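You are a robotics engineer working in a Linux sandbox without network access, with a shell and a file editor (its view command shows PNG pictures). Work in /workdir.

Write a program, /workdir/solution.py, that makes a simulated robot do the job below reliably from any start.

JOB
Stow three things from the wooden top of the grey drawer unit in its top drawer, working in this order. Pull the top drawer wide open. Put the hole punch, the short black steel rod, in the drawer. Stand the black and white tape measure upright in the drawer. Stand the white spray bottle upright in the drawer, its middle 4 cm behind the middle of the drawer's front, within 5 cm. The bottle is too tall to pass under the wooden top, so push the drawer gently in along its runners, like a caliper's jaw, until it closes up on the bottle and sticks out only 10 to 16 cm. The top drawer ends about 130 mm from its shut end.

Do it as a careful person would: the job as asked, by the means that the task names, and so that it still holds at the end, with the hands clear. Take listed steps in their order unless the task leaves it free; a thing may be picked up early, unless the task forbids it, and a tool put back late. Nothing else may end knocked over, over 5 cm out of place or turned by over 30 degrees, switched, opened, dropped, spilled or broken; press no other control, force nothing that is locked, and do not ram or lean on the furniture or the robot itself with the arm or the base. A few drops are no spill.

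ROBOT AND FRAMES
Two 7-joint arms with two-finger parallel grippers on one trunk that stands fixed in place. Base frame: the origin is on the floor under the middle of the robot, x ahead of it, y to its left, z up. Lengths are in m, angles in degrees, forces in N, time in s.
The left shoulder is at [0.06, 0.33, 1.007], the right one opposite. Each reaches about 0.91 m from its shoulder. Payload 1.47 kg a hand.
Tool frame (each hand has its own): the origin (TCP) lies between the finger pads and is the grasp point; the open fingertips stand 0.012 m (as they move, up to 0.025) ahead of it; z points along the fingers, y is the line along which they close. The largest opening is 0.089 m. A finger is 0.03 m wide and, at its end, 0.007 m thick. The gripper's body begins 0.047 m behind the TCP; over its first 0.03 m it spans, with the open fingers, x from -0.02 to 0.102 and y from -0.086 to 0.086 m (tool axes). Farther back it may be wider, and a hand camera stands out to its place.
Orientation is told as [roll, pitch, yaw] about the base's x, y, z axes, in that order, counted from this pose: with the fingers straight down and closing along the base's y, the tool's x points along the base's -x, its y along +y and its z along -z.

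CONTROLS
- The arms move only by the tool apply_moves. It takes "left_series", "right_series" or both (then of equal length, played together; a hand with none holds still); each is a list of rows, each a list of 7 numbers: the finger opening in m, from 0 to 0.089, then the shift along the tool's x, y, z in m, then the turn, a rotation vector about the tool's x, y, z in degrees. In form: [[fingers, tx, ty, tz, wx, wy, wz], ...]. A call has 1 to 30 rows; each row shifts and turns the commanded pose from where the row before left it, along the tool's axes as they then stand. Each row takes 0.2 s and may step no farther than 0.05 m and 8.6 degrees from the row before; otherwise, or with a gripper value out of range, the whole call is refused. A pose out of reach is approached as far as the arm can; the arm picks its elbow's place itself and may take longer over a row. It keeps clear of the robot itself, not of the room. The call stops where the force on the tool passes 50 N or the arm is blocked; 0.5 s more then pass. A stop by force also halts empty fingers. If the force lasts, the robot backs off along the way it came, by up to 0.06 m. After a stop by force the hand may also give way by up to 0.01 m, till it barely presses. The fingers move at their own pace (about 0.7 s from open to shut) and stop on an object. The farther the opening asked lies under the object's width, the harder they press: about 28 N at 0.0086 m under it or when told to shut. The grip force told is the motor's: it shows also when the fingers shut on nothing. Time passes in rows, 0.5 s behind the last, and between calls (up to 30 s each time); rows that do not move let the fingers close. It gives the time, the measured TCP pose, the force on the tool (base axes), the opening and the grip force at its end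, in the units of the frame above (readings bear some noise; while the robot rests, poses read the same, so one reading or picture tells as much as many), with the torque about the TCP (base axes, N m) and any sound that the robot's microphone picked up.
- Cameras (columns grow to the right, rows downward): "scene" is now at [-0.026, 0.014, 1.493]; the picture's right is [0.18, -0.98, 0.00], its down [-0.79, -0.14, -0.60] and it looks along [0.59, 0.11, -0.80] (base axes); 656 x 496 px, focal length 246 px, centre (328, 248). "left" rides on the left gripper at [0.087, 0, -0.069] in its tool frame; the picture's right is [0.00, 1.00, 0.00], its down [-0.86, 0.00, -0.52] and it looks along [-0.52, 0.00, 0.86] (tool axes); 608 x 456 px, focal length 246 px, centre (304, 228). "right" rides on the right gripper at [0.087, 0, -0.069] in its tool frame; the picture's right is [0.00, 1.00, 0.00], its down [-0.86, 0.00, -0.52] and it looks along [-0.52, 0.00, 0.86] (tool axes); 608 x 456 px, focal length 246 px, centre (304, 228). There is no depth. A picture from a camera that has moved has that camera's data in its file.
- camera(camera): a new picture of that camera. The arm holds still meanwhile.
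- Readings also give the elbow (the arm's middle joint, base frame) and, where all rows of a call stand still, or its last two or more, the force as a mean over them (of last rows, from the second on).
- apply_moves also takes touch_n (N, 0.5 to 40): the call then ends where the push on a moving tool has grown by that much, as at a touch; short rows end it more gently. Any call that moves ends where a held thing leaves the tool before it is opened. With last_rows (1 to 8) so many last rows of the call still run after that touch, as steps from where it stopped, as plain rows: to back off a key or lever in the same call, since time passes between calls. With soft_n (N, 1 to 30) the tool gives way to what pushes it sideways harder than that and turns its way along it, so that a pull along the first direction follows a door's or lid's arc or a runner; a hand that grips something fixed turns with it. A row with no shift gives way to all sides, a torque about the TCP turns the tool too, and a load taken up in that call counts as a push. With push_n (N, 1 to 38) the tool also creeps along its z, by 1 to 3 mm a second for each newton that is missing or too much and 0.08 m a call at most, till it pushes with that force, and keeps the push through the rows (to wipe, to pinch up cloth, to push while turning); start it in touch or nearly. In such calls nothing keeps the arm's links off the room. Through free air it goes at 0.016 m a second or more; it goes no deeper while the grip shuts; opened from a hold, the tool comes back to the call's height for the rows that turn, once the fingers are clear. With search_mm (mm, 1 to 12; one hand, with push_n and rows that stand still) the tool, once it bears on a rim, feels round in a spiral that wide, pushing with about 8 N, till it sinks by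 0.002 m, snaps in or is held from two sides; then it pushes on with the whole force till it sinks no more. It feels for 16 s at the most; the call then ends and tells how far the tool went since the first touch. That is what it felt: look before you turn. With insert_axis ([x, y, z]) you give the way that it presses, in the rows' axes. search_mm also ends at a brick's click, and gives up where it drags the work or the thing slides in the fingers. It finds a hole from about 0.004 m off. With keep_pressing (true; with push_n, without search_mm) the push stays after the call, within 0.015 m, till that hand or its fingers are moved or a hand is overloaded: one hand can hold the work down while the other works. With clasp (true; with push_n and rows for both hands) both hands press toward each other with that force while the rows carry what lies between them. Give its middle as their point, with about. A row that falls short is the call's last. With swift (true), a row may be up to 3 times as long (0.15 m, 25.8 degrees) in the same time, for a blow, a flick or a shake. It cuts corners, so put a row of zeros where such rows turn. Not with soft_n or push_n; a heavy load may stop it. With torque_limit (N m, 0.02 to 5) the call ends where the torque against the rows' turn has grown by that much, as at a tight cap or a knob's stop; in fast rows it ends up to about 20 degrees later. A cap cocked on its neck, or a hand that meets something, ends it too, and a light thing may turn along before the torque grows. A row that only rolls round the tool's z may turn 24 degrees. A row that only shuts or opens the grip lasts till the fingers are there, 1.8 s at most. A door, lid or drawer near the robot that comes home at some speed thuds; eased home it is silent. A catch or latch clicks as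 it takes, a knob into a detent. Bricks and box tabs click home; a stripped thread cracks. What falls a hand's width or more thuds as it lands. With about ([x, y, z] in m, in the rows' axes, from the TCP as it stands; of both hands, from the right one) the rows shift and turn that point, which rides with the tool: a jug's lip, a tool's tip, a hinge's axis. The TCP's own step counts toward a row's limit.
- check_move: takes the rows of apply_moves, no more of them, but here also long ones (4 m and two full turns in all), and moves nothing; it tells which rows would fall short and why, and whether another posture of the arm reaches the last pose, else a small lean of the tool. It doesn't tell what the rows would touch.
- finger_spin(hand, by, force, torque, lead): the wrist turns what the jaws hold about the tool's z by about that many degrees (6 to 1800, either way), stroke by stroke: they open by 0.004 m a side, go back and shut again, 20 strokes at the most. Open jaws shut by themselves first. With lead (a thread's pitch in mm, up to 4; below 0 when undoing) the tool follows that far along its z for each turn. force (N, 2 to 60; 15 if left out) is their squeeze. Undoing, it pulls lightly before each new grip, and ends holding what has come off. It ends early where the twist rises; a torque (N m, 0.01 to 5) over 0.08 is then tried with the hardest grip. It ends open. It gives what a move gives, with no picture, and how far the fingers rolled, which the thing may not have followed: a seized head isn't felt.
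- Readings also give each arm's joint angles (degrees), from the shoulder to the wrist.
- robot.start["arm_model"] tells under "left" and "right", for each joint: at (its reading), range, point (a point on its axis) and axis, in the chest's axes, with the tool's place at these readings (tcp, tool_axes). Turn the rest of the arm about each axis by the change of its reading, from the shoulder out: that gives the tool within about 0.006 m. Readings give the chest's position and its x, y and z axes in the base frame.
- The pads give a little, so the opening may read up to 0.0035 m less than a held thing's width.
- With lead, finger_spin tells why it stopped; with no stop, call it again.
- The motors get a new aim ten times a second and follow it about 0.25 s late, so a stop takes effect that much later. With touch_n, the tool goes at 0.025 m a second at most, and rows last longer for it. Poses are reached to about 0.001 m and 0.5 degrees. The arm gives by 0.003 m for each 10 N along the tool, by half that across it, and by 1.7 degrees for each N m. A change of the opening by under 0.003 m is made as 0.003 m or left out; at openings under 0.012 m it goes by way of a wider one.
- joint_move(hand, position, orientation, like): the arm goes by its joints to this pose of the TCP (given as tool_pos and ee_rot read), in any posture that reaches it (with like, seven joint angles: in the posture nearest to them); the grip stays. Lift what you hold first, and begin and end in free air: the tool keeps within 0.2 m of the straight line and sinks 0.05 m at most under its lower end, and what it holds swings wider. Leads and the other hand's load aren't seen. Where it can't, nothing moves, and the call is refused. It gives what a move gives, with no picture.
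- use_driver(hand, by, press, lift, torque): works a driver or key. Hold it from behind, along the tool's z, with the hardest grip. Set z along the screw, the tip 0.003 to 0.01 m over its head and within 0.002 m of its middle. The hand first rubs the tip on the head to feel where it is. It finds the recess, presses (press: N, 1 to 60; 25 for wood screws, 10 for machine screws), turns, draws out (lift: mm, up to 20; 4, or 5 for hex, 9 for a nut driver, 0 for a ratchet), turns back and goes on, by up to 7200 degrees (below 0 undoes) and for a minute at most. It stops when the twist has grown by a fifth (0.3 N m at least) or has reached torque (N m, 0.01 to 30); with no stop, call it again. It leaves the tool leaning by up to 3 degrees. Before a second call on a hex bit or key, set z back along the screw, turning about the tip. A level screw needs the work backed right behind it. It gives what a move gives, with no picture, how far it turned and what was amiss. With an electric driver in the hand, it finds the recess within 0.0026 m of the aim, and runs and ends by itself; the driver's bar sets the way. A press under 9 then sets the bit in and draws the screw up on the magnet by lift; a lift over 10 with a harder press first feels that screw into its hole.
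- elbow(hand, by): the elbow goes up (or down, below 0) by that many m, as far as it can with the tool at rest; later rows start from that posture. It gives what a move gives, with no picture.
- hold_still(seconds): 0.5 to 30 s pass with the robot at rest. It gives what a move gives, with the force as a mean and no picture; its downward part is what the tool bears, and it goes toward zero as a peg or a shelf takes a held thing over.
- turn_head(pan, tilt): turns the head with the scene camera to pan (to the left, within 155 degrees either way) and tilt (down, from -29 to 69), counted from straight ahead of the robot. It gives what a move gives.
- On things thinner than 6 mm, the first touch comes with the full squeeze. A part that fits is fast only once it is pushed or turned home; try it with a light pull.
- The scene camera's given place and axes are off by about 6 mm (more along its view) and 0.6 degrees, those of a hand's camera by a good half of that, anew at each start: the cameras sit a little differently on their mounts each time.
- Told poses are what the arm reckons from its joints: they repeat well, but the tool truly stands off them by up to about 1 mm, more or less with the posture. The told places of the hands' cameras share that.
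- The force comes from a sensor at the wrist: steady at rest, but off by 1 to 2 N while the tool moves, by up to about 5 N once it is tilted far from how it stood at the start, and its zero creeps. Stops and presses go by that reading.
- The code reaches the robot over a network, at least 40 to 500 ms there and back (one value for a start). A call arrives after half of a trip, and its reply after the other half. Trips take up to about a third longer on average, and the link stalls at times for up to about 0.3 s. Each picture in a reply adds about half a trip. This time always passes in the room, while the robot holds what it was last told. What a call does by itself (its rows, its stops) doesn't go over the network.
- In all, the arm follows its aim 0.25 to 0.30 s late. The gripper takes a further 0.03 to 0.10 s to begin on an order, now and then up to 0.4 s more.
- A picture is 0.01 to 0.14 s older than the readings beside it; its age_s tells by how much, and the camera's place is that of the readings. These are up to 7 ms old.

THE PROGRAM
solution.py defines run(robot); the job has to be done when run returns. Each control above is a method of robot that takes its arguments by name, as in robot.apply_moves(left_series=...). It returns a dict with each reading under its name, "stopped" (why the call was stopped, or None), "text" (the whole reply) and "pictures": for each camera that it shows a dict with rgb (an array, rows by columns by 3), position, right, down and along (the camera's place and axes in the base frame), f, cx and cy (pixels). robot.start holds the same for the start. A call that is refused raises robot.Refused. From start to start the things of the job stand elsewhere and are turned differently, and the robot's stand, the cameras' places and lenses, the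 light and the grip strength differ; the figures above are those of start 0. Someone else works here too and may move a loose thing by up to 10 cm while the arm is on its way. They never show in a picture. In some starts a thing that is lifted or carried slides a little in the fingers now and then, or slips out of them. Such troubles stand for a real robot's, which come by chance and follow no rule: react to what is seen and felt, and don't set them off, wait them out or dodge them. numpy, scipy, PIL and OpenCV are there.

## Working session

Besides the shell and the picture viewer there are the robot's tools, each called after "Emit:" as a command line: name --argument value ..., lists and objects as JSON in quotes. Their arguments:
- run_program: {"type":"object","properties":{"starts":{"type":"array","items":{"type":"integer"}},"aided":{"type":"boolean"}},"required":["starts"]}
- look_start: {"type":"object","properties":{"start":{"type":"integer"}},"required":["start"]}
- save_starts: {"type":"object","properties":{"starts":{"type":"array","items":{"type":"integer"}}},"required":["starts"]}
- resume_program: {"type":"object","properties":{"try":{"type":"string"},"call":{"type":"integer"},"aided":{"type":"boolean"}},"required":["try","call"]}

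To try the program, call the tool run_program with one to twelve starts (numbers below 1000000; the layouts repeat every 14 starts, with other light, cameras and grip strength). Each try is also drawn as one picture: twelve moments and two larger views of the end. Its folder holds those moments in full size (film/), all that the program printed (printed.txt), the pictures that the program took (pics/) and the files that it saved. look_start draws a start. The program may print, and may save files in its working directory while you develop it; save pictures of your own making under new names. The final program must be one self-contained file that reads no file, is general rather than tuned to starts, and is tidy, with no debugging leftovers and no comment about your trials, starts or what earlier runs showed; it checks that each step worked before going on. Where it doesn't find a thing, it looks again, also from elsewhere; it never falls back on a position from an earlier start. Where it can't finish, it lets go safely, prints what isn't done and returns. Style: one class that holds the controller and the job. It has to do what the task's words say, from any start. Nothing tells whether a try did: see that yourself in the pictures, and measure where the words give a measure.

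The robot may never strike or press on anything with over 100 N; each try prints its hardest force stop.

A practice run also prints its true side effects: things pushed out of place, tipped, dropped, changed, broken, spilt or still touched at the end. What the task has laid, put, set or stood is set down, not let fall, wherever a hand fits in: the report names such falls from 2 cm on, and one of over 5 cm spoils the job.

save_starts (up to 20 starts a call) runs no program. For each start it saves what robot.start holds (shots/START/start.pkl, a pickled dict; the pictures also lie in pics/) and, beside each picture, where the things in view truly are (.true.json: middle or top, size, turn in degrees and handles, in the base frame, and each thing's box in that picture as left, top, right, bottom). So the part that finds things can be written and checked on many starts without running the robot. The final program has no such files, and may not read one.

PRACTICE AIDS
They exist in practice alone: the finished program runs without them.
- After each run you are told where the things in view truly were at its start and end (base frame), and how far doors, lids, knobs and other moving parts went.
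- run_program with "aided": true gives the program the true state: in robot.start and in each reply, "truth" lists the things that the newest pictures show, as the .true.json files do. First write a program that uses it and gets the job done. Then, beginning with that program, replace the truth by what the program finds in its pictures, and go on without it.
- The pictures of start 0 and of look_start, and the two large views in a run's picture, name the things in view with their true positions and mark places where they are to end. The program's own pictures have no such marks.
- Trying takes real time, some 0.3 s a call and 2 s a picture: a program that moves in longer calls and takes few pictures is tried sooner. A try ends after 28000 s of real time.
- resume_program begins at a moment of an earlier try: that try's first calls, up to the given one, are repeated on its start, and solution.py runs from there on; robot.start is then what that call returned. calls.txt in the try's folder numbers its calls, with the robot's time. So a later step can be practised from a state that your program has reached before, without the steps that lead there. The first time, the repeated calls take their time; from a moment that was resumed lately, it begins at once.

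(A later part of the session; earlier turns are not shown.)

View /tmp/a.png

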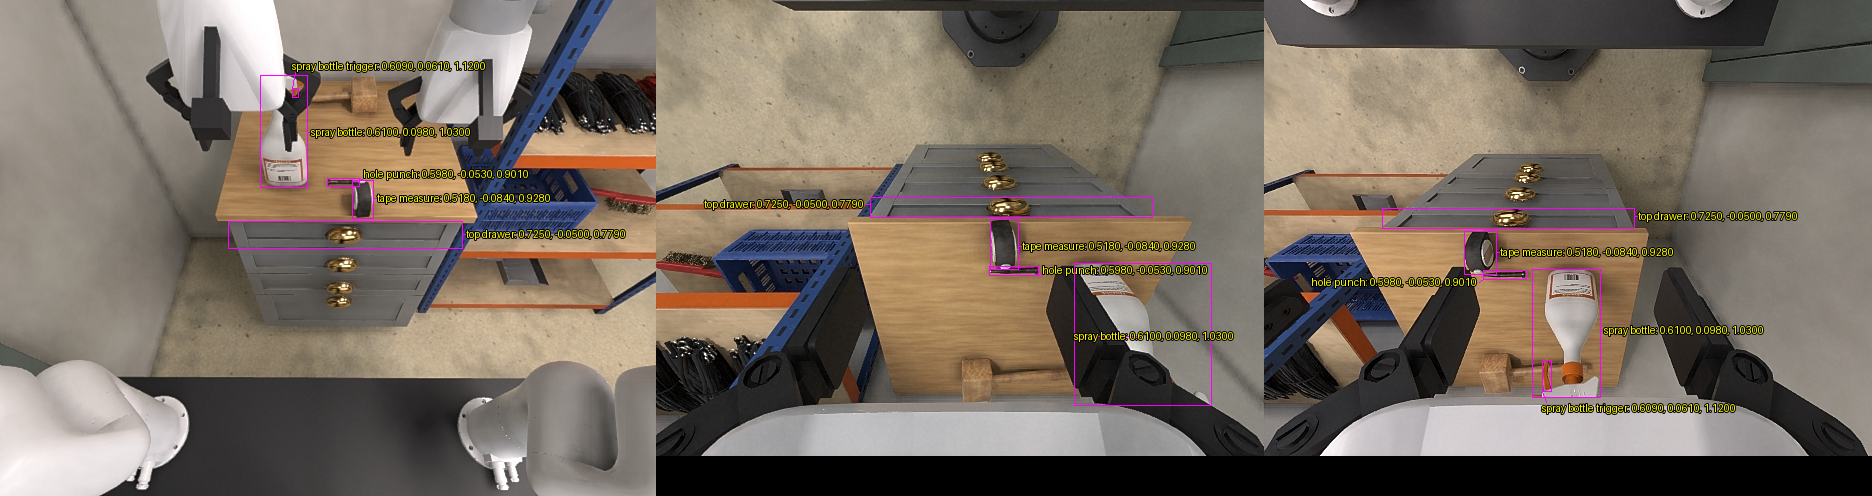

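View /tmp/b.png

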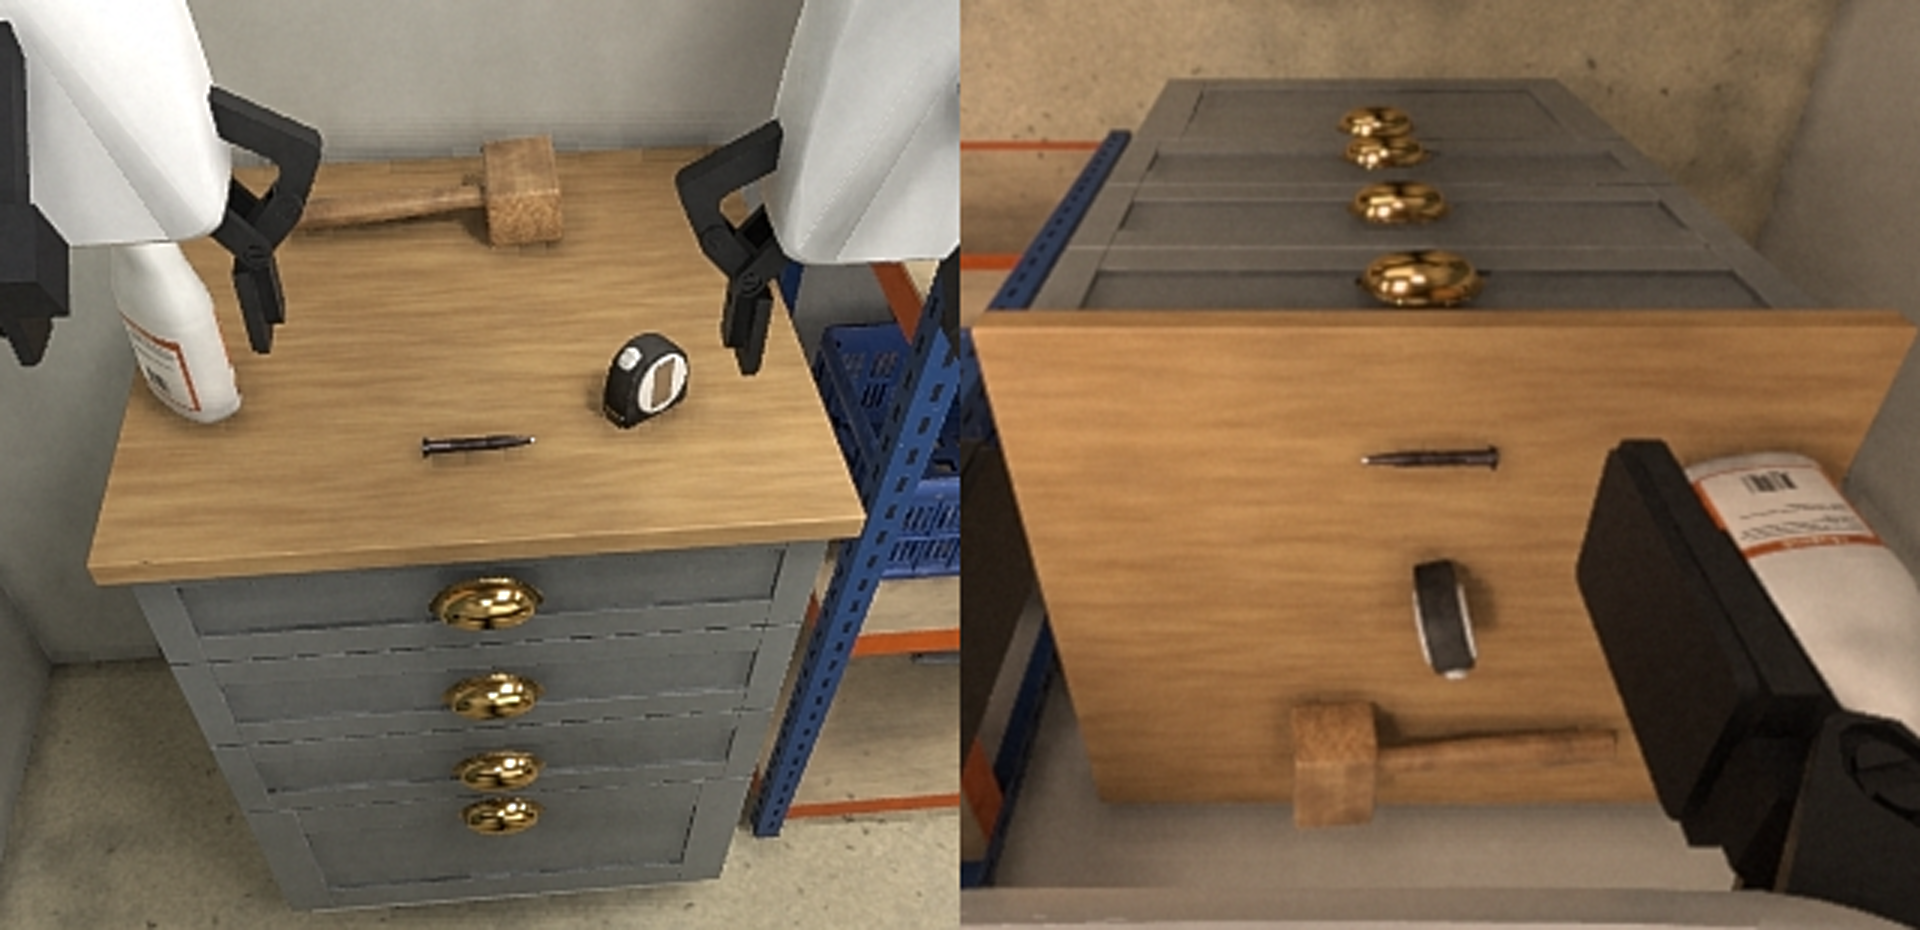

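```bash
mkdir -p /workdir/dev && cd /workdir/dev && cat > lib0.py <<'EOF'
import numpy as np, pickle, time
from scipy.spatial.transform import Rotation as Rot
R0=np.diag([-1.,1.,-1.])
def rpy(r,p,y): return Rot.from_euler('xyz',[r,p,y],degrees=True).as_matrix()@R0
def torpy(R): return Rot.from_matrix(R@R0).as_euler('xyz',degrees=True).tolist()
def frame(z,y):
    z=np.array(z,float); z/=np.linalg.norm(z); y=np.array(y,float); y-=z*(y@z); y/=np.linalg.norm(y)
    return np.column_stack([np.cross(y,z),y,z])
class X:
    def __init__(s,robot):
        s.r=robot; s.last=dict(robot.start); s.grip={h:robot.start[h+'_gripper_width'] for h in('left','right')}; s.n=0
    def up(s,o):
        s.last.update(o); return o
    def pose(s,h): return np.array(s.last[h+'_tool_pos']),rpy(*s.last[h+'_ee_rot'])
    def show(s,h,tag=''):
        l=s.last
        print(tag,h,'t',l['t'],'p',l[h+'_tool_pos'],'r',l[h+'_ee_rot'],'F',l[h+'_force'],'w',l[h+'_gripper_width'],'gf',l[h+'_grip_force'],'q',l[h+'_joint angles'],'stop',l['stopped'])
    def rows(s,h,p,R=None,step=0.04,ang=7,grip=None):
        p0,Ra=s.pose(h); R=Ra if R is None else R; p=np.array(p,float)
        if grip is not None: s.grip[h]=grip
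        rv=Rot.from_matrix(Ra.T@R).as_rotvec()
        n=max(1,int(np.ceil(max(np.linalg.norm(p-p0)/step,np.degrees(np.linalg.norm(rv))/ang))))
        out=[];Rc=Ra
        for i in range(n):
            out.append([min(0.089,s.grip[h])]+(Rc.T@(p-p0)/n).tolist()+np.degrees(rv/n).tolist())
            Rc=Rc@Rot.from_rotvec(rv/n).as_matrix()
        return out
    def move(s,h,p,R=None,step=0.04,ang=7,grip=None,tag='',**kw):
        rows=s.rows(h,p,R,step,ang,grip)
        for i in range(0,len(rows),30):
            o=s.up(s.r.apply_moves(**{h+'_series':rows[i:i+30]},**kw))
            if o['stopped']: break
        s.show(h,tag); return o
    def jaws(s,h,w,n=1):
        s.grip[h]=w; o=s.up(s.r.apply_moves(**{h+'_series':[[w,0,0,0,0,0,0]]*n})); s.show(h,'jaws'); return o
    def jm(s,h,p,R,**kw):
        o=s.up(s.r.joint_move(hand=h,position=list(map(float,p)),orientation=torpy(R),**kw)); s.show(h,'jm'); return o
    def pic(s,c):
        o=s.up(s.r.camera(camera=c)); return o['pictures'][c]
    def truth(s,o=None):
        return {t['name']:t for t in (o or s.last)['truth']}
EOF
cat > e1.py <<'EOF'
def run(robot):
    x=X(robot)
    print(robot.start['truth'])
    T=x.truth(); hd=np.array(T['top drawer']['handles'][0])
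    h='right'
    o=x.move(h,[0.33,-0.12,1.0],rpy(0,-20,0)); print(o.keys()); print(o['text'])
    x.pic(h)
    x.move(h,hd+[-0.12,0,0.08],rpy(0,-60,0)); x.pic(h)
    x.move(h,hd+[-0.07,0,0.03],rpy(0,-80,0)); x.pic(h); x.pic('scene')
    x.move(h,hd+[-0.05,0,0.0],rpy(0,-90,0)); x.pic(h); x.pic('scene')
    x.move(h,hd+[-0.06,0,0.0],frame([1,0,0],[0,0,1])); x.pic(h); x.pic('scene')
    x.move(h,hd+[-0.02,0,0.0]); x.pic(h); x.pic('scene');x.pic('left')
    print(x.last['truth'])
EOF
cat lib0.py e1.py > ../solution.py
```

```text
(no output)
```

Emit:
run_program --starts '[0]' --aided true

```text
start 0: the program ran to its end; ended at 12 s after 17 calls; force stops 0; side effects: none; picture: runs/003_start0/film.png
truly, at the start (base frame, m): top drawer middle [0.775, -0.05, 0.779], slid to 0.0 (shut 0.0, open 0.475); hole punch middle [0.648, -0.053, 0.901], turned 180.0 degrees; tape measure middle [0.794, -0.032, 0.928], turned 16.0 degrees; spray bottle middle [0.674, 0.178, 1.03], turned 98.0 degrees; spray bottle trigger middle [0.68, 0.142, 1.12], turned to -0.0 degrees (shut 0.0, open 20.0)
truly, at the end (base frame, m): top drawer middle [0.775, -0.05, 0.779], slid to 0.0 (shut 0.0, open 0.475); hole punch middle [0.648, -0.053, 0.901], turned 180.0 degrees; tape measure middle [0.794, -0.032, 0.928], turned 16.0 degrees; spray bottle middle [0.674, 0.178, 1.03], turned 98.0 degrees; second drawer middle [0.775, -0.05, 0.635], slid to 0.0 (shut 0.0, open 0.475); spray bottle trigger middle [0.68, 0.142, 1.12], turned to -0.0 degrees (shut 0.0, open 20.0); third drawer middle [0.775, -0.05, 0.491], slid to 0.0 (shut 0.0, open 0.475)
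truly, parts that move: top drawer slides from 0 (shut) to 475 (open) mm: 0 at the start, 0 to 0 on the way, 0 at the end; spray bottle trigger turns from 0 (shut) to 20 (open) degrees: -0 at the start, -0 to -0 on the way, -0 at the end; second drawer slides from 0 (shut) to 475 (open) mm: 0 at the start, 0 to 0 on the way, 0 at the end; third drawer slides from 0 (shut) to 475 (open) mm: 0 at the start, 0 to 0 on the way, 0 at the end
0.0509, 0.4089, 1.294]
right_tool_pos: [0.3297, -0.1199, 0.9998]
right_ee_rot: [0.0, -19.8, -0.2]
right_force: [0.0, -0.4, 0.0]
right_wrist_torque: [0.07, 0.0, 0.0]
right_gripper_width: 0.0887
right_grip_force: 0.0
right_joint angles: [60.5, -39.0, -12.2, 148.9, -26.7, 59.1, -117.9]
right_elbow: [-0.0021, -0.461, 1.267]
right joints allow a turn about the tool's z of: [360.0, -90.0]
chest position: [0.0, -0.0001, 1.007]
chest axes: [[1.0, 0.0, -0.0001], [0.0, 1.0, 0.0001], [0.0001, -0.0001, 1.0]]
head pan, tilt: [10.4, 53.4]
 right t 3.9 p [0.4248, -0.0496, 0.8761] r [0.1, -60.3, -0.1] F [-0.5, 0.3, 0.0] w 0.0887 gf 0.1 q [40.6, -0.6, 11.9, 148.5, -105.0, 45.3, -36.2] stop None
 right t 5.4 p [0.4736, -0.0492, 0.8242] r [1.0, -79.8, -0.9] F [-0.3, -0.1, 0.0] w 0.0887 gf 0.1 q [43.8, 23.7, 11.2, 143.1, -123.6, 75.7, -13.8] stop None
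 right t 6.8 p [0.4941, -0.0502, 0.7957] r [-153.3, -89.6, 153.5] F [-0.5, -0.3, -0.4] w 0.0887 gf 0.0 q [48.4, 38.6, 6.7, 136.8, -126.7, 90.8, -6.5] stop None
 right t 10.4 p [0.4836, -0.05, 0.7943] r [89.5, 0.1, -90.0] F [-0.3, 0.1, 0.2] w 0.0887 gf 0.0 q [37.3, 39.4, 18.1, 138.6, -129.4, 96.2, 80.3] stop None
 right t 11.9 p [0.5244, -0.0508, 0.7956] r [89.6, 0.0, -90.0] F [-0.2, 0.3, -0.1] w 0.0887 gf 0.2 q [35.1, 40.1, 15.0, 134.3, -134.0, 91.9, 78.5] stop None
[{'name': 'top drawer', 'centre': [0.775, -0.05, 0.779], 'handles': [[0.544, -0.05, 0.795]], 'moves': 'slides', 'axis': [-1.0, 0.0, 0.0], 'now': 0.0, 'shut_open': [0.0, 0.475]}, {'name': 'hole punch', 'centre': [0.648, -0.053, 0.901], 'size': [0.017, 0.015, 0.095], 'yaw': 180.0, 'tilt': 88, 'foot_top_z': [0.889, 0.913]}, {'name': 'tape measure', 'centre': [0.794, -0.032, 0.928], 'size': [0.072, 0.032, 0.067], 'yaw': 16.0, 'tilt': 1, 'foot_top_z': [0.895, 0.962]}, {'name': 'spray bottle', 'centre': [0.674, 0.178, 1.03], 'size': [0.111, 0.058, 0.27], 'yaw': 98.0, 'tilt': 0, 'foot_top_z': [0.895, 1.165]}, {'name': 'second drawer', 'centre': [0.775, -0.05, 0.635], 'handles': [[0.544, -0.05, 0.651]], 'moves': 'slides', 'axis': [-1.0, 0.0, 0.0], 'now': 0.0, 'shut_open': [0.0, 0.475]}, {'name': 'spray bottle trigger', 'centre': [0.68, 0.142, 1.12], 'handles': [[0.68, 0.135, 1.115]], 'moves': 'turns', 'axis': [0.99, 0.14, 0.0], 'pivot': [0.679, 0.146, 1.143], 'now': -0.0, 'shut_open': [0.0, 20.0]}, {'name': 'third drawer', 'centre': [0.775, -0.05, 0.491], 'handles': [[0.544, -0.05, 0.507]], 'moves': 'slides', 'axis': [-1.0, 0.0, 0.0], 'now': 0.0, 'shut_open': [0.0, 0.475]}]
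```

```bash
cd /workdir/runs/003_start0; ls . pics; head -c 1800 printed.txt | tail -c 900; cat calls.txt | head -8
cat > /workdir/dev/mont.py <<'EOF'
import sys,cv2,numpy as np
def mont(files,out,cols=3,scale=1.0,label=True):
    ims=[cv2.imread(f) if isinstance(f,str) else f for f in files]
    H=max(i.shape[0] for i in ims);W=max(i.shape[1] for i in ims)
    ims=[cv2.copyMakeBorder(i,0,H-i.shape[0],0,W-i.shape[1],0) for i in ims]
    if label:
        for i,f in zip(ims,files):
            if isinstance(f,str): cv2.putText(i,f.split('/')[-1][:-4],(3,14),0,0.5,(0,255,255),1)
    while len(ims)%cols: ims.append(np.zeros_like(ims[0]))
    m=np.vstack([np.hstack(ims[i:i+cols]) for i in range(0,len(ims),cols)])
    if scale!=1: m=cv2.resize(m,None,fx=scale,fy=scale,interpolation=cv2.INTER_AREA if scale<1 else cv2.INTER_CUBIC)
    cv2.imwrite(out,m)
if __name__=='__main__':
    mont(sys.argv[4:],sys.argv[1],int(sys.argv[2]),float(sys.argv[3]))
EOF
python3 /workdir/dev/mont.py /tmp/a.png 3 1 $(ls pics/*.png | grep -v 000_ | tail -9)
```

```text
.:
calls.txt
film
film.png
pics
printed.txt
solution.py

pics:
000_left.json
000_left.png
000_right.json
000_right.png
000_scene.json
000_scene.png
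002_right.json
002_right.png
004_right.json
004_right.png
007_right.json
007_right.png
008_scene.json
008_scene.png
010_right.json
010_right.png
011_scene.json
011_scene.png
013_right.json
013_right.png
014_scene.json
014_scene.png
016_right.json
016_right.png
017_scene.json
017_scene.png
018_left.json
018_left.png
, 0.0] w 0.0887 gf 0.0 q [60.5, -39.0, -12.2, 148.9, -26.7, 59.1, -117.9] stop None
dict_keys(['stopped', 'text', 't', 'left_tool_pos', 'left_ee_rot', 'left_force', 'left_wrist_torque', 'left_gripper_width', 'left_grip_force', 'left_joint angles', 'left_elbow', 'right_tool_pos', 'right_ee_rot', 'right_force', 'right_wrist_torque', 'right_gripper_width', 'right_grip_force', 'right_joint angles', 'right_elbow', "right joints allow a turn about the tool's z of", 'chest position', 'chest axes', 'head pan, tilt', 'truth', 'pictures'])
t: 1.9
left_tool_pos: [0.3528, 0.1711, 1.2157]
left_ee_rot: [0.1, 0.0, 0.1]
left_force: [0.2, -0.1, -0.1]
left_wrist_torque: [0.02, 0.02, 0.0]
left_gripper_width: 0.0887
left_grip_force: 0.0
left_joint angles: [67.1, -24.0, -25.7, 95.4, -10.6, 106.3, -139.5]
left_elbow: [0.0509, 0.4089, 1.294]
right_tool_pos: [0.3297, -0.1199, 0.9998]
right_ee_rot: [0.0, -19.8, 1 1.9 s apply_moves
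2 2.0 s camera
3 3.9 s apply_moves
4 4.0 s camera
5 5.4 s apply_moves
6 5.5 s camera
7 5.7 s camera
8 6.8 s apply_moves
```

View /tmp/a.png

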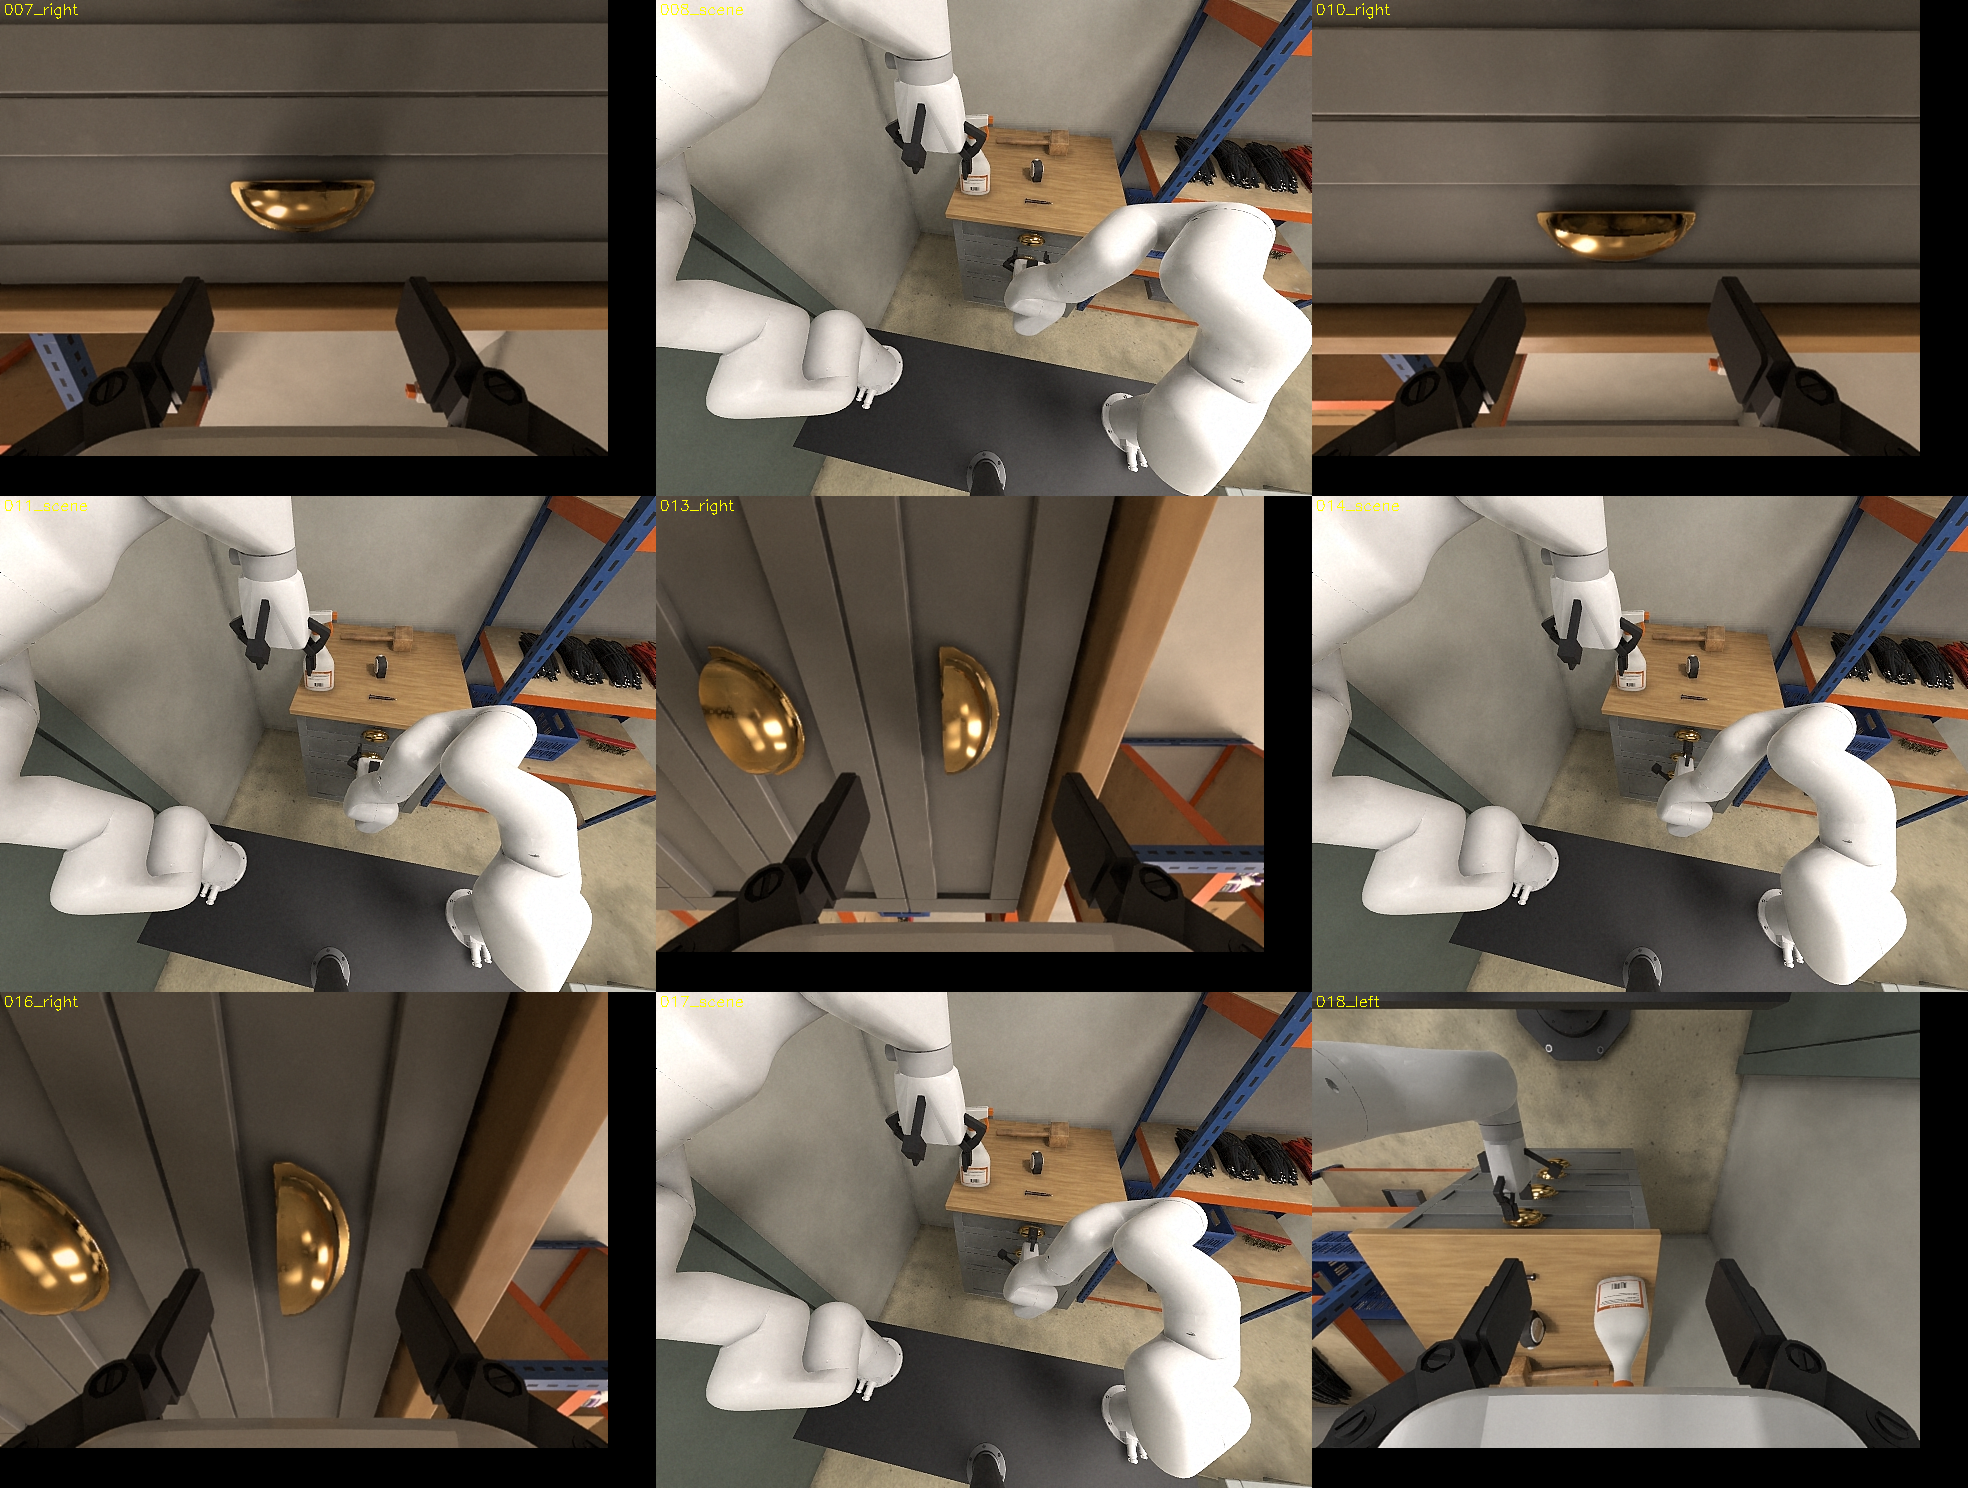

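```bash
cd /workdir/dev && cat > e2.py <<'EOF'
def run(robot):
    x=X(robot)
    T=x.truth(); hd=np.array(T['top drawer']['handles'][0])
    h='right'
    x.move(h,[0.33,-0.12,1.0],rpy(0,-20,0))
    x.move(h,hd+[-0.12,0,0.08],rpy(0,-60,0))
    x.move(h,hd+[-0.08,0,0.0],rpy(0,-90,0))
    x.move(h,hd+[-0.06,0,0.0],frame([1,0,0],[0,0,1]),grip=0)
    x.jaws(h,0,3)
    for dz in (0.045,0.03,0.02,0.01,0,-0.01,-0.02,-0.03,-0.06):
        x.move(h,hd+[-0.05,0,dz],frame([1,0,0],[0,0,1]))
        x.move(h,hd+[0.02,0,dz],touch_n=4,step=0.005,tag='TOUCH %.3f'%dz)
        p,_=x.pose(h); x.move(h,[hd[0]-0.05,p[1],p[2]])
    x.move(h,hd+[-0.04,0,0.0],frame([1,0,0],[0,0,1]),grip=0.07)
    x.jaws(h,0.07,3)
    x.move(h,hd+[0.02,0,0],touch_n=4,step=0.005,tag='TOUCH open')
    p,_=x.pose(h); x.move(h,p-[0.008,0,0])
    x.jaws(h,0.0,3); x.pic(h)
    p,_=x.pose(h)
    for i in range(6):
        x.move(h,p-[0.01*(i+1),0,0],step=0.005,tag='pull')
    x.pic(h); x.pic('scene')
    print(x.truth()['top drawer'])
EOF
cat lib0.py e2.py > ../solution.py
```

```text
(no output)
```

Emit:
run_program --starts '[0]' --aided true

```text
start 0: the program ran to its end; ended at 65 s after 46 calls; force stops 0; side effects: drawers drawer4 is still touched; picture: runs/004_start0/film.png
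truly, at the start (base frame, m): top drawer middle [0.775, -0.05, 0.779], slid to 0.0 (shut 0.0, open 0.475); hole punch middle [0.648, -0.053, 0.901], turned 180.0 degrees; tape measure middle [0.794, -0.032, 0.928], turned 16.0 degrees; spray bottle middle [0.674, 0.178, 1.03], turned 98.0 degrees; spray bottle trigger middle [0.68, 0.142, 1.12], turned to -0.0 degrees (shut 0.0, open 20.0)
truly, at the end (base frame, m): top drawer middle [0.716, -0.05, 0.779], slid to 0.0595 (shut 0.0, open 0.475); hole punch middle [0.648, -0.053, 0.901], turned 180.0 degrees; tape measure middle [0.794, -0.032, 0.928], turned 16.0 degrees; spray bottle middle [0.674, 0.178, 1.03], turned 98.0 degrees; second drawer middle [0.775, -0.05, 0.635], slid to 0.0 (shut 0.0, open 0.475); spray bottle trigger middle [0.68, 0.142, 1.12], turned to -0.0 degrees (shut 0.0, open 20.0); third drawer middle [0.775, -0.05, 0.491], slid to 0.0 (shut 0.0, open 0.475)
truly, parts that move: top drawer slides from 0 (shut) to 475 (open) mm: 0 at the start, 0 to 59.5 on the way, 59.5 at the end; spray bottle trigger turns from 0 (shut) to 20 (open) degrees: -0 at the start, -0 to -0 on the way, -0 at the end; second drawer slides from 0 (shut) to 475 (open) mm: 0 at the start, 0 to 0 on the way, 0 at the end; third drawer slides from 0 (shut) to 475 (open) mm: 0 at the start, 0 to 0 on the way, 0 at the end
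0.5, -89.9] F [-0.8, 0.2, 0.3] w 0.0 gf 22.4 q [38.8, 52.2, 9.4, 125.2, -135.9, 92.7, 82.1] stop stopped in row 13 (right hand): the force on the tool changed by as much as was asked; the commanded pose now lies on the row's line, as far along as the tool got
 right t 48.8 p [0.4942, -0.0508, 0.7355] r [89.7, -0.4, -89.8] F [-0.4, 0.1, 0.2] w 0.0 gf 22.5 q [41.6, 51.0, 12.5, 131.1, -130.9, 97.9, 84.3] stop None
 right t 50.0 p [0.5034, -0.05, 0.7941] r [90.0, 0.2, -90.2] F [-0.4, 0.2, 0.1] w 0.07 gf 0.0 q [40.0, 39.7, 13.3, 136.0, -130.2, 93.3, 80.9] stop None
jaws right t 51.3 p [0.5037, -0.05, 0.7942] r [90.1, 0.2, -90.2] F [-0.3, 0.0, 0.1] w 0.07 gf 0.0 q [40.0, 39.8, 13.3, 136.0, -130.2, 93.4, 80.9] stop None
TOUCH open right t 54.3 p [0.549, -0.0505, 0.7949] r [90.0, 0.1, -90.2] F [-1.1, 0.4, -0.3] w 0.07 gf 0.3 q [37.4, 41.1, 10.2, 130.6, -135.1, 88.6, 79.2] stop stopped in row 12 (right hand): the force on the tool changed by as much as was asked; the commanded pose now lies on the row's line, as far along as the tool got
 right t 55.2 p [0.5421, -0.0496, 0.7955] r [90.1, 0.2, -90.2] F [-0.3, 0.0, 0.2] w 0.07 gf 0.0 q [37.9, 40.8, 10.7, 131.5, -134.3, 89.3, 79.5] stop None
jaws right t 56.9 p [0.5414, -0.0495, 0.7996] r [90.7, 0.0, -90.3] F [-2.8, -1.7, 8.4] w 0.0333 gf 27.6 q [38.1, 40.5, 10.7, 131.6, -134.0, 89.9, 79.2] stop None
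pull right t 58.4 p [0.5395, -0.0494, 0.7995] r [90.8, 0.0, -90.3] F [13.2, 3.8, 0.9] w 0.0333 gf 27.7 q [38.2, 40.5, 10.8, 131.9, -133.8, 90.3, 79.4] stop None
pull right t 59.8 p [0.517, -0.0494, 0.7995] r [90.9, 0.0, -90.4] F [3.6, 0.6, 4.9] w 0.0333 gf 27.7 q [39.6, 39.7, 12.2, 134.6, -131.3, 92.6, 80.2] stop None
pull right t 60.9 p [0.5115, -0.0493, 0.7994] r [90.8, 0.0, -90.4] F [4.9, 1.8, 3.4] w 0.0333 gf 27.9 q [39.9, 39.5, 12.6, 135.2, -130.7, 93.1, 80.4] stop None
pull right t 62.2 p [0.5011, -0.0495, 0.7996] r [90.8, 0.0, -90.4] F [3.7, 1.1, 3.5] w 0.0333 gf 28.0 q [40.5, 39.2, 13.4, 136.4, -129.5, 94.1, 80.7] stop None
pull right t 63.2 p [0.4907, -0.0495, 0.7993] r [90.7, 0.0, -90.4] F [4.6, 2.0, 2.4] w 0.0333 gf 27.4 q [41.1, 38.9, 14.1, 137.5, -128.2, 95.0, 81.1] stop None
pull right t 64.3 p [0.4817, -0.0497, 0.7994] r [90.7, 0.0, -90.3] F [2.9, 0.7, 5.2] w 0.0333 gf 27.8 q [41.7, 38.7, 14.8, 138.4, -127.1, 95.9, 81.5] stop None
{'name': 'top drawer', 'centre': [0.716, -0.05, 0.779], 'handles': [[0.485, -0.05, 0.795]], 'moves': 'slides', 'axis': [-1.0, 0.0, 0.0], 'now': 0.0595, 'shut_open': [0.0, 0.475]}
```

```bash
cd /workdir/runs; d=$(ls -d * | tail -1); grep -E "TOUCH|pull|jaws" $d/printed.txt | sed 's/ q \[[^]]*\]//' | cut -c1-200
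```

```text
jaws right t 10.2 p [0.4849, -0.0507, 0.795] r [90.2, 0.1, -90.1] F [-0.3, 0.0, 0.1] w 0.0 gf 22.8 stop None
TOUCH 0.045 right t 14.4 p [0.5436, -0.0503, 0.8396] r [90.0, 0.1, -90.1] F [-0.8, 0.2, 0.4] w 0.0 gf 22.5 stop stopped in row 13 (right hand): the force on the tool changed by as much as was asked; t
TOUCH 0.030 right t 18.9 p [0.526, -0.0503, 0.8249] r [89.9, 0.1, -90.1] F [-0.9, 0.1, 0.4] w 0.0 gf 23.1 stop stopped in row 9 (right hand): the force on the tool changed by as much as was asked; the
TOUCH 0.020 right t 22.7 p [0.5183, -0.0504, 0.8144] r [90.0, -0.4, -90.1] F [-0.6, 0.4, 0.0] w 0.0 gf 22.6 stop stopped in row 8 (right hand): the force on the tool changed by as much as was asked; t
TOUCH 0.010 right t 26.4 p [0.5167, -0.0497, 0.8049] r [89.9, 0.0, -90.0] F [-0.8, -0.1, 0.5] w 0.0 gf 22.9 stop stopped in row 7 (right hand): the force on the tool changed by as much as was asked; t
TOUCH 0.000 right t 30.1 p [0.5156, -0.0503, 0.7949] r [89.8, 0.1, -90.3] F [-0.6, 0.1, 0.0] w 0.0 gf 22.1 stop stopped in row 6 (right hand): the force on the tool changed by as much as was asked; th
TOUCH -0.010 right t 33.9 p [0.5157, -0.049, 0.7853] r [90.1, 0.1, -89.9] F [-1.0, 0.2, 0.1] w 0.0 gf 23.3 stop stopped in row 7 (right hand): the force on the tool changed by as much as was asked; th
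TOUCH -0.020 right t 37.9 p [0.5236, -0.049, 0.774] r [90.2, 0.1, -89.9] F [-0.9, 0.1, 0.1] w 0.0 gf 22.4 stop stopped in row 9 (right hand): the force on the tool changed by as much as was asked; the
TOUCH -0.030 right t 42.7 p [0.5437, -0.0492, 0.7642] r [90.1, 0.1, -90.3] F [-0.8, -0.1, 0.4] w 0.0 gf 22.6 stop stopped in row 12 (right hand): the force on the tool changed by as much as was asked;
TOUCH -0.060 right t 47.8 p [0.5437, -0.05, 0.7344] r [89.8, -0.5, -89.9] F [-0.8, 0.2, 0.3] w 0.0 gf 22.4 stop stopped in row 13 (right hand): the force on the tool changed by as much as was asked; t
jaws right t 51.3 p [0.5037, -0.05, 0.7942] r [90.1, 0.2, -90.2] F [-0.3, 0.0, 0.1] w 0.07 gf 0.0 stop None
TOUCH open right t 54.3 p [0.549, -0.0505, 0.7949] r [90.0, 0.1, -90.2] F [-1.1, 0.4, -0.3] w 0.07 gf 0.3 stop stopped in row 12 (right hand): the force on the tool changed by as much as was asked; th
jaws right t 56.9 p [0.5414, -0.0495, 0.7996] r [90.7, 0.0, -90.3] F [-2.8, -1.7, 8.4] w 0.0333 gf 27.6 stop None
pull right t 58.4 p [0.5395, -0.0494, 0.7995] r [90.8, 0.0, -90.3] F [13.2, 3.8, 0.9] w 0.0333 gf 27.7 stop None
pull right t 59.8 p [0.517, -0.0494, 0.7995] r [90.9, 0.0, -90.4] F [3.6, 0.6, 4.9] w 0.0333 gf 27.7 stop None
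pull right t 60.9 p [0.5115, -0.0493, 0.7994] r [90.8, 0.0, -90.4] F [4.9, 1.8, 3.4] w 0.0333 gf 27.9 stop None
pull right t 62.2 p [0.5011, -0.0495, 0.7996] r [90.8, 0.0, -90.4] F [3.7, 1.1, 3.5] w 0.0333 gf 28.0 stop None
pull right t 63.2 p [0.4907, -0.0495, 0.7993] r [90.7, 0.0, -90.4] F [4.6, 2.0, 2.4] w 0.0333 gf 27.4 stop None
pull right t 64.3 p [0.4817, -0.0497, 0.7994] r [90.7, 0.0, -90.3] F [2.9, 0.7, 5.2] w 0.0333 gf 27.8 stop None
```

```bash
cd /workdir/dev && cat > e3.py <<'EOF'
def run(robot):
    x=X(robot); h='right'; x.grip[h]=0
    p,R=x.pose(h)
    x.move(h,p-[0.07,0,0],step=0.015,tag='pull')
    x.jaws(h,0.07,2)
    p,R=x.pose(h)
    x.move(h,p-[0.04,0,0]); x.pic('scene'); print(x.truth()['top drawer'])
    x.move(h,[0.36,-0.05,0.96],frame([1,0,-1],[1,0,1]))
    x.move(h,[0.43,-0.05,0.98],frame([0,0,-1],[1,0,0])); x.pic(h); x.pic('left')
    d=x.truth()['top drawer']['now']; fx=0.5687-d
    x.move(h,[fx+0.01,-0.05,0.92],grip=0.06)
    x.move(h,[fx+0.01,-0.05,0.85],touch_n=5,step=0.01,tag='down')
    x.jaws(h,0,2); x.pic(h)
    p,R=x.pose(h)
    x.move(h,[0.26,p[1],p[2]],step=0.015,tag='pull')
    x.move(h,[0.215,p[1],p[2]],step=0.005,touch_n=12,tag='pull')
    x.jaws(h,0.06,2); x.pic('scene');x.pic('left'); print(x.truth()['top drawer'])
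    p,R=x.pose(h)
    x.move(h,p+[0,0,0.08])
    x.jaws(h,0,2)
    x.move(h,p+[0,0,0.0],touch_n=4,step=0.01,tag='TOUCH top of front')
    x.move(h,p+[0,0,0.1])
    x.move(h,[0.40,-0.05,0.95],rpy(0,0,0)); x.pic(h)
    x.move(h,[0.40,-0.05,0.80])
    x.move(h,[0.40,-0.05,0.66],touch_n=4,step=0.01,tag='TOUCH floor'); x.pic(h);x.pic('scene');x.pic('left')
    x.move(h,[0.40,-0.05,1.0])
    x.move(h,[0.40,-0.3,1.15]);x.pic('scene');x.pic(h)
EOF
cat lib0.py e3.py > ../solution.py
```

```text
(no output)
```

Emit:
resume_program --try "runs/004_start0" --call 46 --aided true

```text
start 0: the program ran to its end; ended at 107 s after 32 calls; force stops 0; side effects: none; picture: runs/005_start0/film.png
truly, at the start (base frame, m): top drawer middle [0.775, -0.05, 0.779], slid to 0.0 (shut 0.0, open 0.475); hole punch middle [0.648, -0.053, 0.901], turned 180.0 degrees; tape measure middle [0.794, -0.032, 0.928], turned 16.0 degrees; spray bottle middle [0.674, 0.178, 1.03], turned 98.0 degrees; spray bottle trigger middle [0.68, 0.142, 1.12], turned to -0.0 degrees (shut 0.0, open 20.0)
truly, at the end (base frame, m): top drawer middle [0.407, -0.05, 0.779], slid to 0.3679 (shut 0.0, open 0.475); hole punch middle [0.648, -0.053, 0.901], turned 180.0 degrees; top drawer inside top [0.473, -0.05, 0.76], turned -90.0 degrees; tape measure middle [0.794, -0.032, 0.928], turned 16.0 degrees; spray bottle middle [0.674, 0.178, 1.03], turned 98.0 degrees; spray bottle trigger middle [0.68, 0.142, 1.12], turned to -0.0 degrees (shut 0.0, open 20.0)
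truly, parts that move: top drawer slides from 0 (shut) to 475 (open) mm: 0 at the start, 0 to 368.1 on the way, 367.9 at the end; spray bottle trigger turns from 0 (shut) to 20 (open) degrees: -0 at the start, -0 to -0 on the way, -0 at the end; second drawer slides from 0 (shut) to 475 (open) mm: 0 at the start, 0 to 0 on the way, 0 at the end; third drawer slides from 0 (shut) to 475 (open) mm: 0 at the start, 0 to 0 on the way, 0 at the end
 0.8501] r [0.0, 0.0, -90.0] F [2.8, -0.4, 1.4] w 0.0299 gf 28.2 q [43.9, 11.1, -8.4, 124.0, 2.3, 44.9, -55.9] stop None
pull right t 83.6 p [0.2598, -0.049, 0.8501] r [0.3, 0.1, -90.0] F [3.5, 0.9, -0.3] w 0.0299 gf 27.8 q [52.2, -13.2, 2.6, 152.2, 0.6, 40.7, -35.7] stop None
pull right t 86.1 p [0.215, -0.0491, 0.8499] r [0.3, 0.1, -90.0] F [4.5, 0.6, -0.3] w 0.0299 gf 27.9 q [58.0, -18.1, 3.3, 156.6, 1.3, 41.3, -29.7] stop None
jaws right t 88.0 p [0.2149, -0.0491, 0.8499] r [0.2, 0.1, -90.0] F [0.0, -0.4, -0.6] w 0.0595 gf 0.1 q [58.0, -18.1, 3.3, 156.6, 1.3, 41.3, -29.7] stop None
{'name': 'top drawer', 'centre': [0.407, -0.05, 0.779], 'handles': [[0.176, -0.05, 0.795]], 'moves': 'slides', 'axis': [-1.0, 0.0, 0.0], 'now': 0.3681, 'shut_open': [0.0, 0.475]}
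 right t 89.4 p [0.2142, -0.0491, 0.9301] r [-0.2, 0.1, -90.1] F [0.5, -0.1, 0.2] w 0.0595 gf 0.0 q [57.8, -27.3, 3.1, 149.0, 1.9, 58.3, -30.4] stop None
jaws right t 91.1 p [0.2143, -0.0489, 0.9301] r [-0.2, 0.0, -90.0] F [-0.1, -0.6, -0.4] w 0.0 gf 22.6 q [57.8, -27.1, 3.1, 148.9, 1.9, 58.4, -30.4] stop None
TOUCH top of front right t 93.8 p [0.2146, -0.0491, 0.8914] r [-0.3, -0.1, -90.0] F [0.4, -0.6, 0.0] w 0.0 gf 22.6 q [57.5, -23.4, 3.5, 152.9, 2.1, 50.7, -30.5] stop stopped in row 6 (right hand): the force on the tool changed by as much as was asked; the commanded pose now lies on the row's line, as far along as the tool got
 right t 94.9 p [0.2142, -0.0498, 0.9502] r [-0.2, 0.0, -90.1] F [-0.2, -0.5, -0.4] w 0.0 gf 22.3 q [57.2, -28.8, 3.5, 146.7, 2.1, 62.1, -30.7] stop None
 right t 98.2 p [0.401, -0.0493, 0.9497] r [-0.2, 0.2, 0.4] F [0.3, -0.6, -0.3] w 0.0 gf 22.8 q [59.7, -4.2, -19.8, 124.3, -1.7, 60.0, -139.6] stop None
 right t 99.9 p [0.4007, -0.0497, 0.8] r [-0.2, 0.2, 0.2] F [0.2, -0.6, -0.6] w 0.0 gf 23.3 q [61.4, 11.9, -21.7, 134.2, 7.5, 35.3, -146.2] stop None
TOUCH floor right t 101.5 p [0.4007, -0.0493, 0.785] r [-0.2, 0.1, 0.2] F [0.2, -0.6, 0.2] w 0.0 gf 22.8 q [60.4, 14.1, -20.5, 134.5, 8.9, 32.8, -147.1] stop stopped in row 3 (right hand): the force on the tool changed by as much as was asked; the commanded pose now lies on the row's line, as far along as the tool got
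 right t 103.9 p [0.399, -0.0499, 0.9996] r [-0.1, 0.0, 0.2] F [-0.1, -0.7, -0.6] w 0.0 gf 23.1 q [59.8, -7.1, -19.3, 118.9, -2.6, 68.0, -138.6] stop None
 right t 106.2 p [0.4002, -0.3005, 1.1496] r [0.0, 0.1, 0.3] F [0.1, -0.2, -0.5] w 0.0 gf 22.2 q [50.9, -30.0, -31.2, 109.5, -15.1, 96.6, -158.8] stop None
```

```bash
cd /workdir/runs/005_start0; sed 's/ q \[[^]]*\]//' printed.txt | head -12 | cut -c1-170; ls pics/*.png | tr '\n' ' '; python3 /workdir/dev/mont.py /tmp/a.png 3 1 $(ls pics/*.png | tail -9 | sed -n '1p;2p;3p;4p;8p;9p')
```

```text
pull right t 66.3 p [0.4111, -0.0495, 0.7995] r [90.6, 0.0, -90.4] F [4.6, 3.0, 2.3] w 0.0333 gf 28.2 stop None
jaws right t 68.6 p [0.411, -0.0495, 0.7995] r [90.7, 0.0, -90.5] F [-0.5, -0.1, 0.1] w 0.0697 gf 0.0 stop None
 right t 69.5 p [0.3688, -0.051, 0.7985] r [90.1, 0.4, -89.9] F [-0.1, 0.2, 0.1] w 0.0697 gf 0.0 stop None
{'name': 'top drawer', 'centre': [0.645, -0.05, 0.779], 'handles': [[0.414, -0.05, 0.795]], 'moves': 'slides', 'axis': [-1.0, 0.0, 0.0], 'now': 0.1299, 'shut_open': [0.0,
 right t 71.7 p [0.3599, -0.0491, 0.9596] r [45.2, -0.2, -90.3] F [-0.1, -0.7, -0.1] w 0.0697 gf 0.0 stop None
 right t 73.8 p [0.4303, -0.0497, 0.9802] r [-0.3, -0.2, -89.8] F [0.2, -0.1, -0.4] w 0.0697 gf 0.0 stop None
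 right t 75.2 p [0.4488, -0.0503, 0.9201] r [-0.3, -0.1, -89.9] F [0.2, -0.3, -0.3] w 0.0598 gf 0.1 stop None
down right t 78.7 p [0.4483, -0.05, 0.8492] r [-0.3, -0.2, -89.9] F [0.0, 0.0, -0.4] w 0.0595 gf 0.0 stop None
jaws right t 80.2 p [0.45, -0.049, 0.8501] r [0.0, 0.0, -90.0] F [2.8, -0.4, 1.4] w 0.0299 gf 28.2 stop None
pull right t 83.6 p [0.2598, -0.049, 0.8501] r [0.3, 0.1, -90.0] F [3.5, 0.9, -0.3] w 0.0299 gf 27.8 stop None
pull right t 86.1 p [0.215, -0.0491, 0.8499] r [0.3, 0.1, -90.0] F [4.5, 0.6, -0.3] w 0.0299 gf 27.9 stop None
jaws right t 88.0 p [0.2149, -0.0491, 0.8499] r [0.2, 0.1, -90.0] F [0.0, -0.4, -0.6] w 0.0595 gf 0.1 stop None
pics/057_scene.png pics/061_scene.png pics/064_right.png pics/065_left.png pics/070_right.png pics/076_scene.png pics/077_left.png pics/084_right.png pics/088_right.png pics/089_scene.png pics/090_left.png pics/093_scene.png pics/094_right.png 
```

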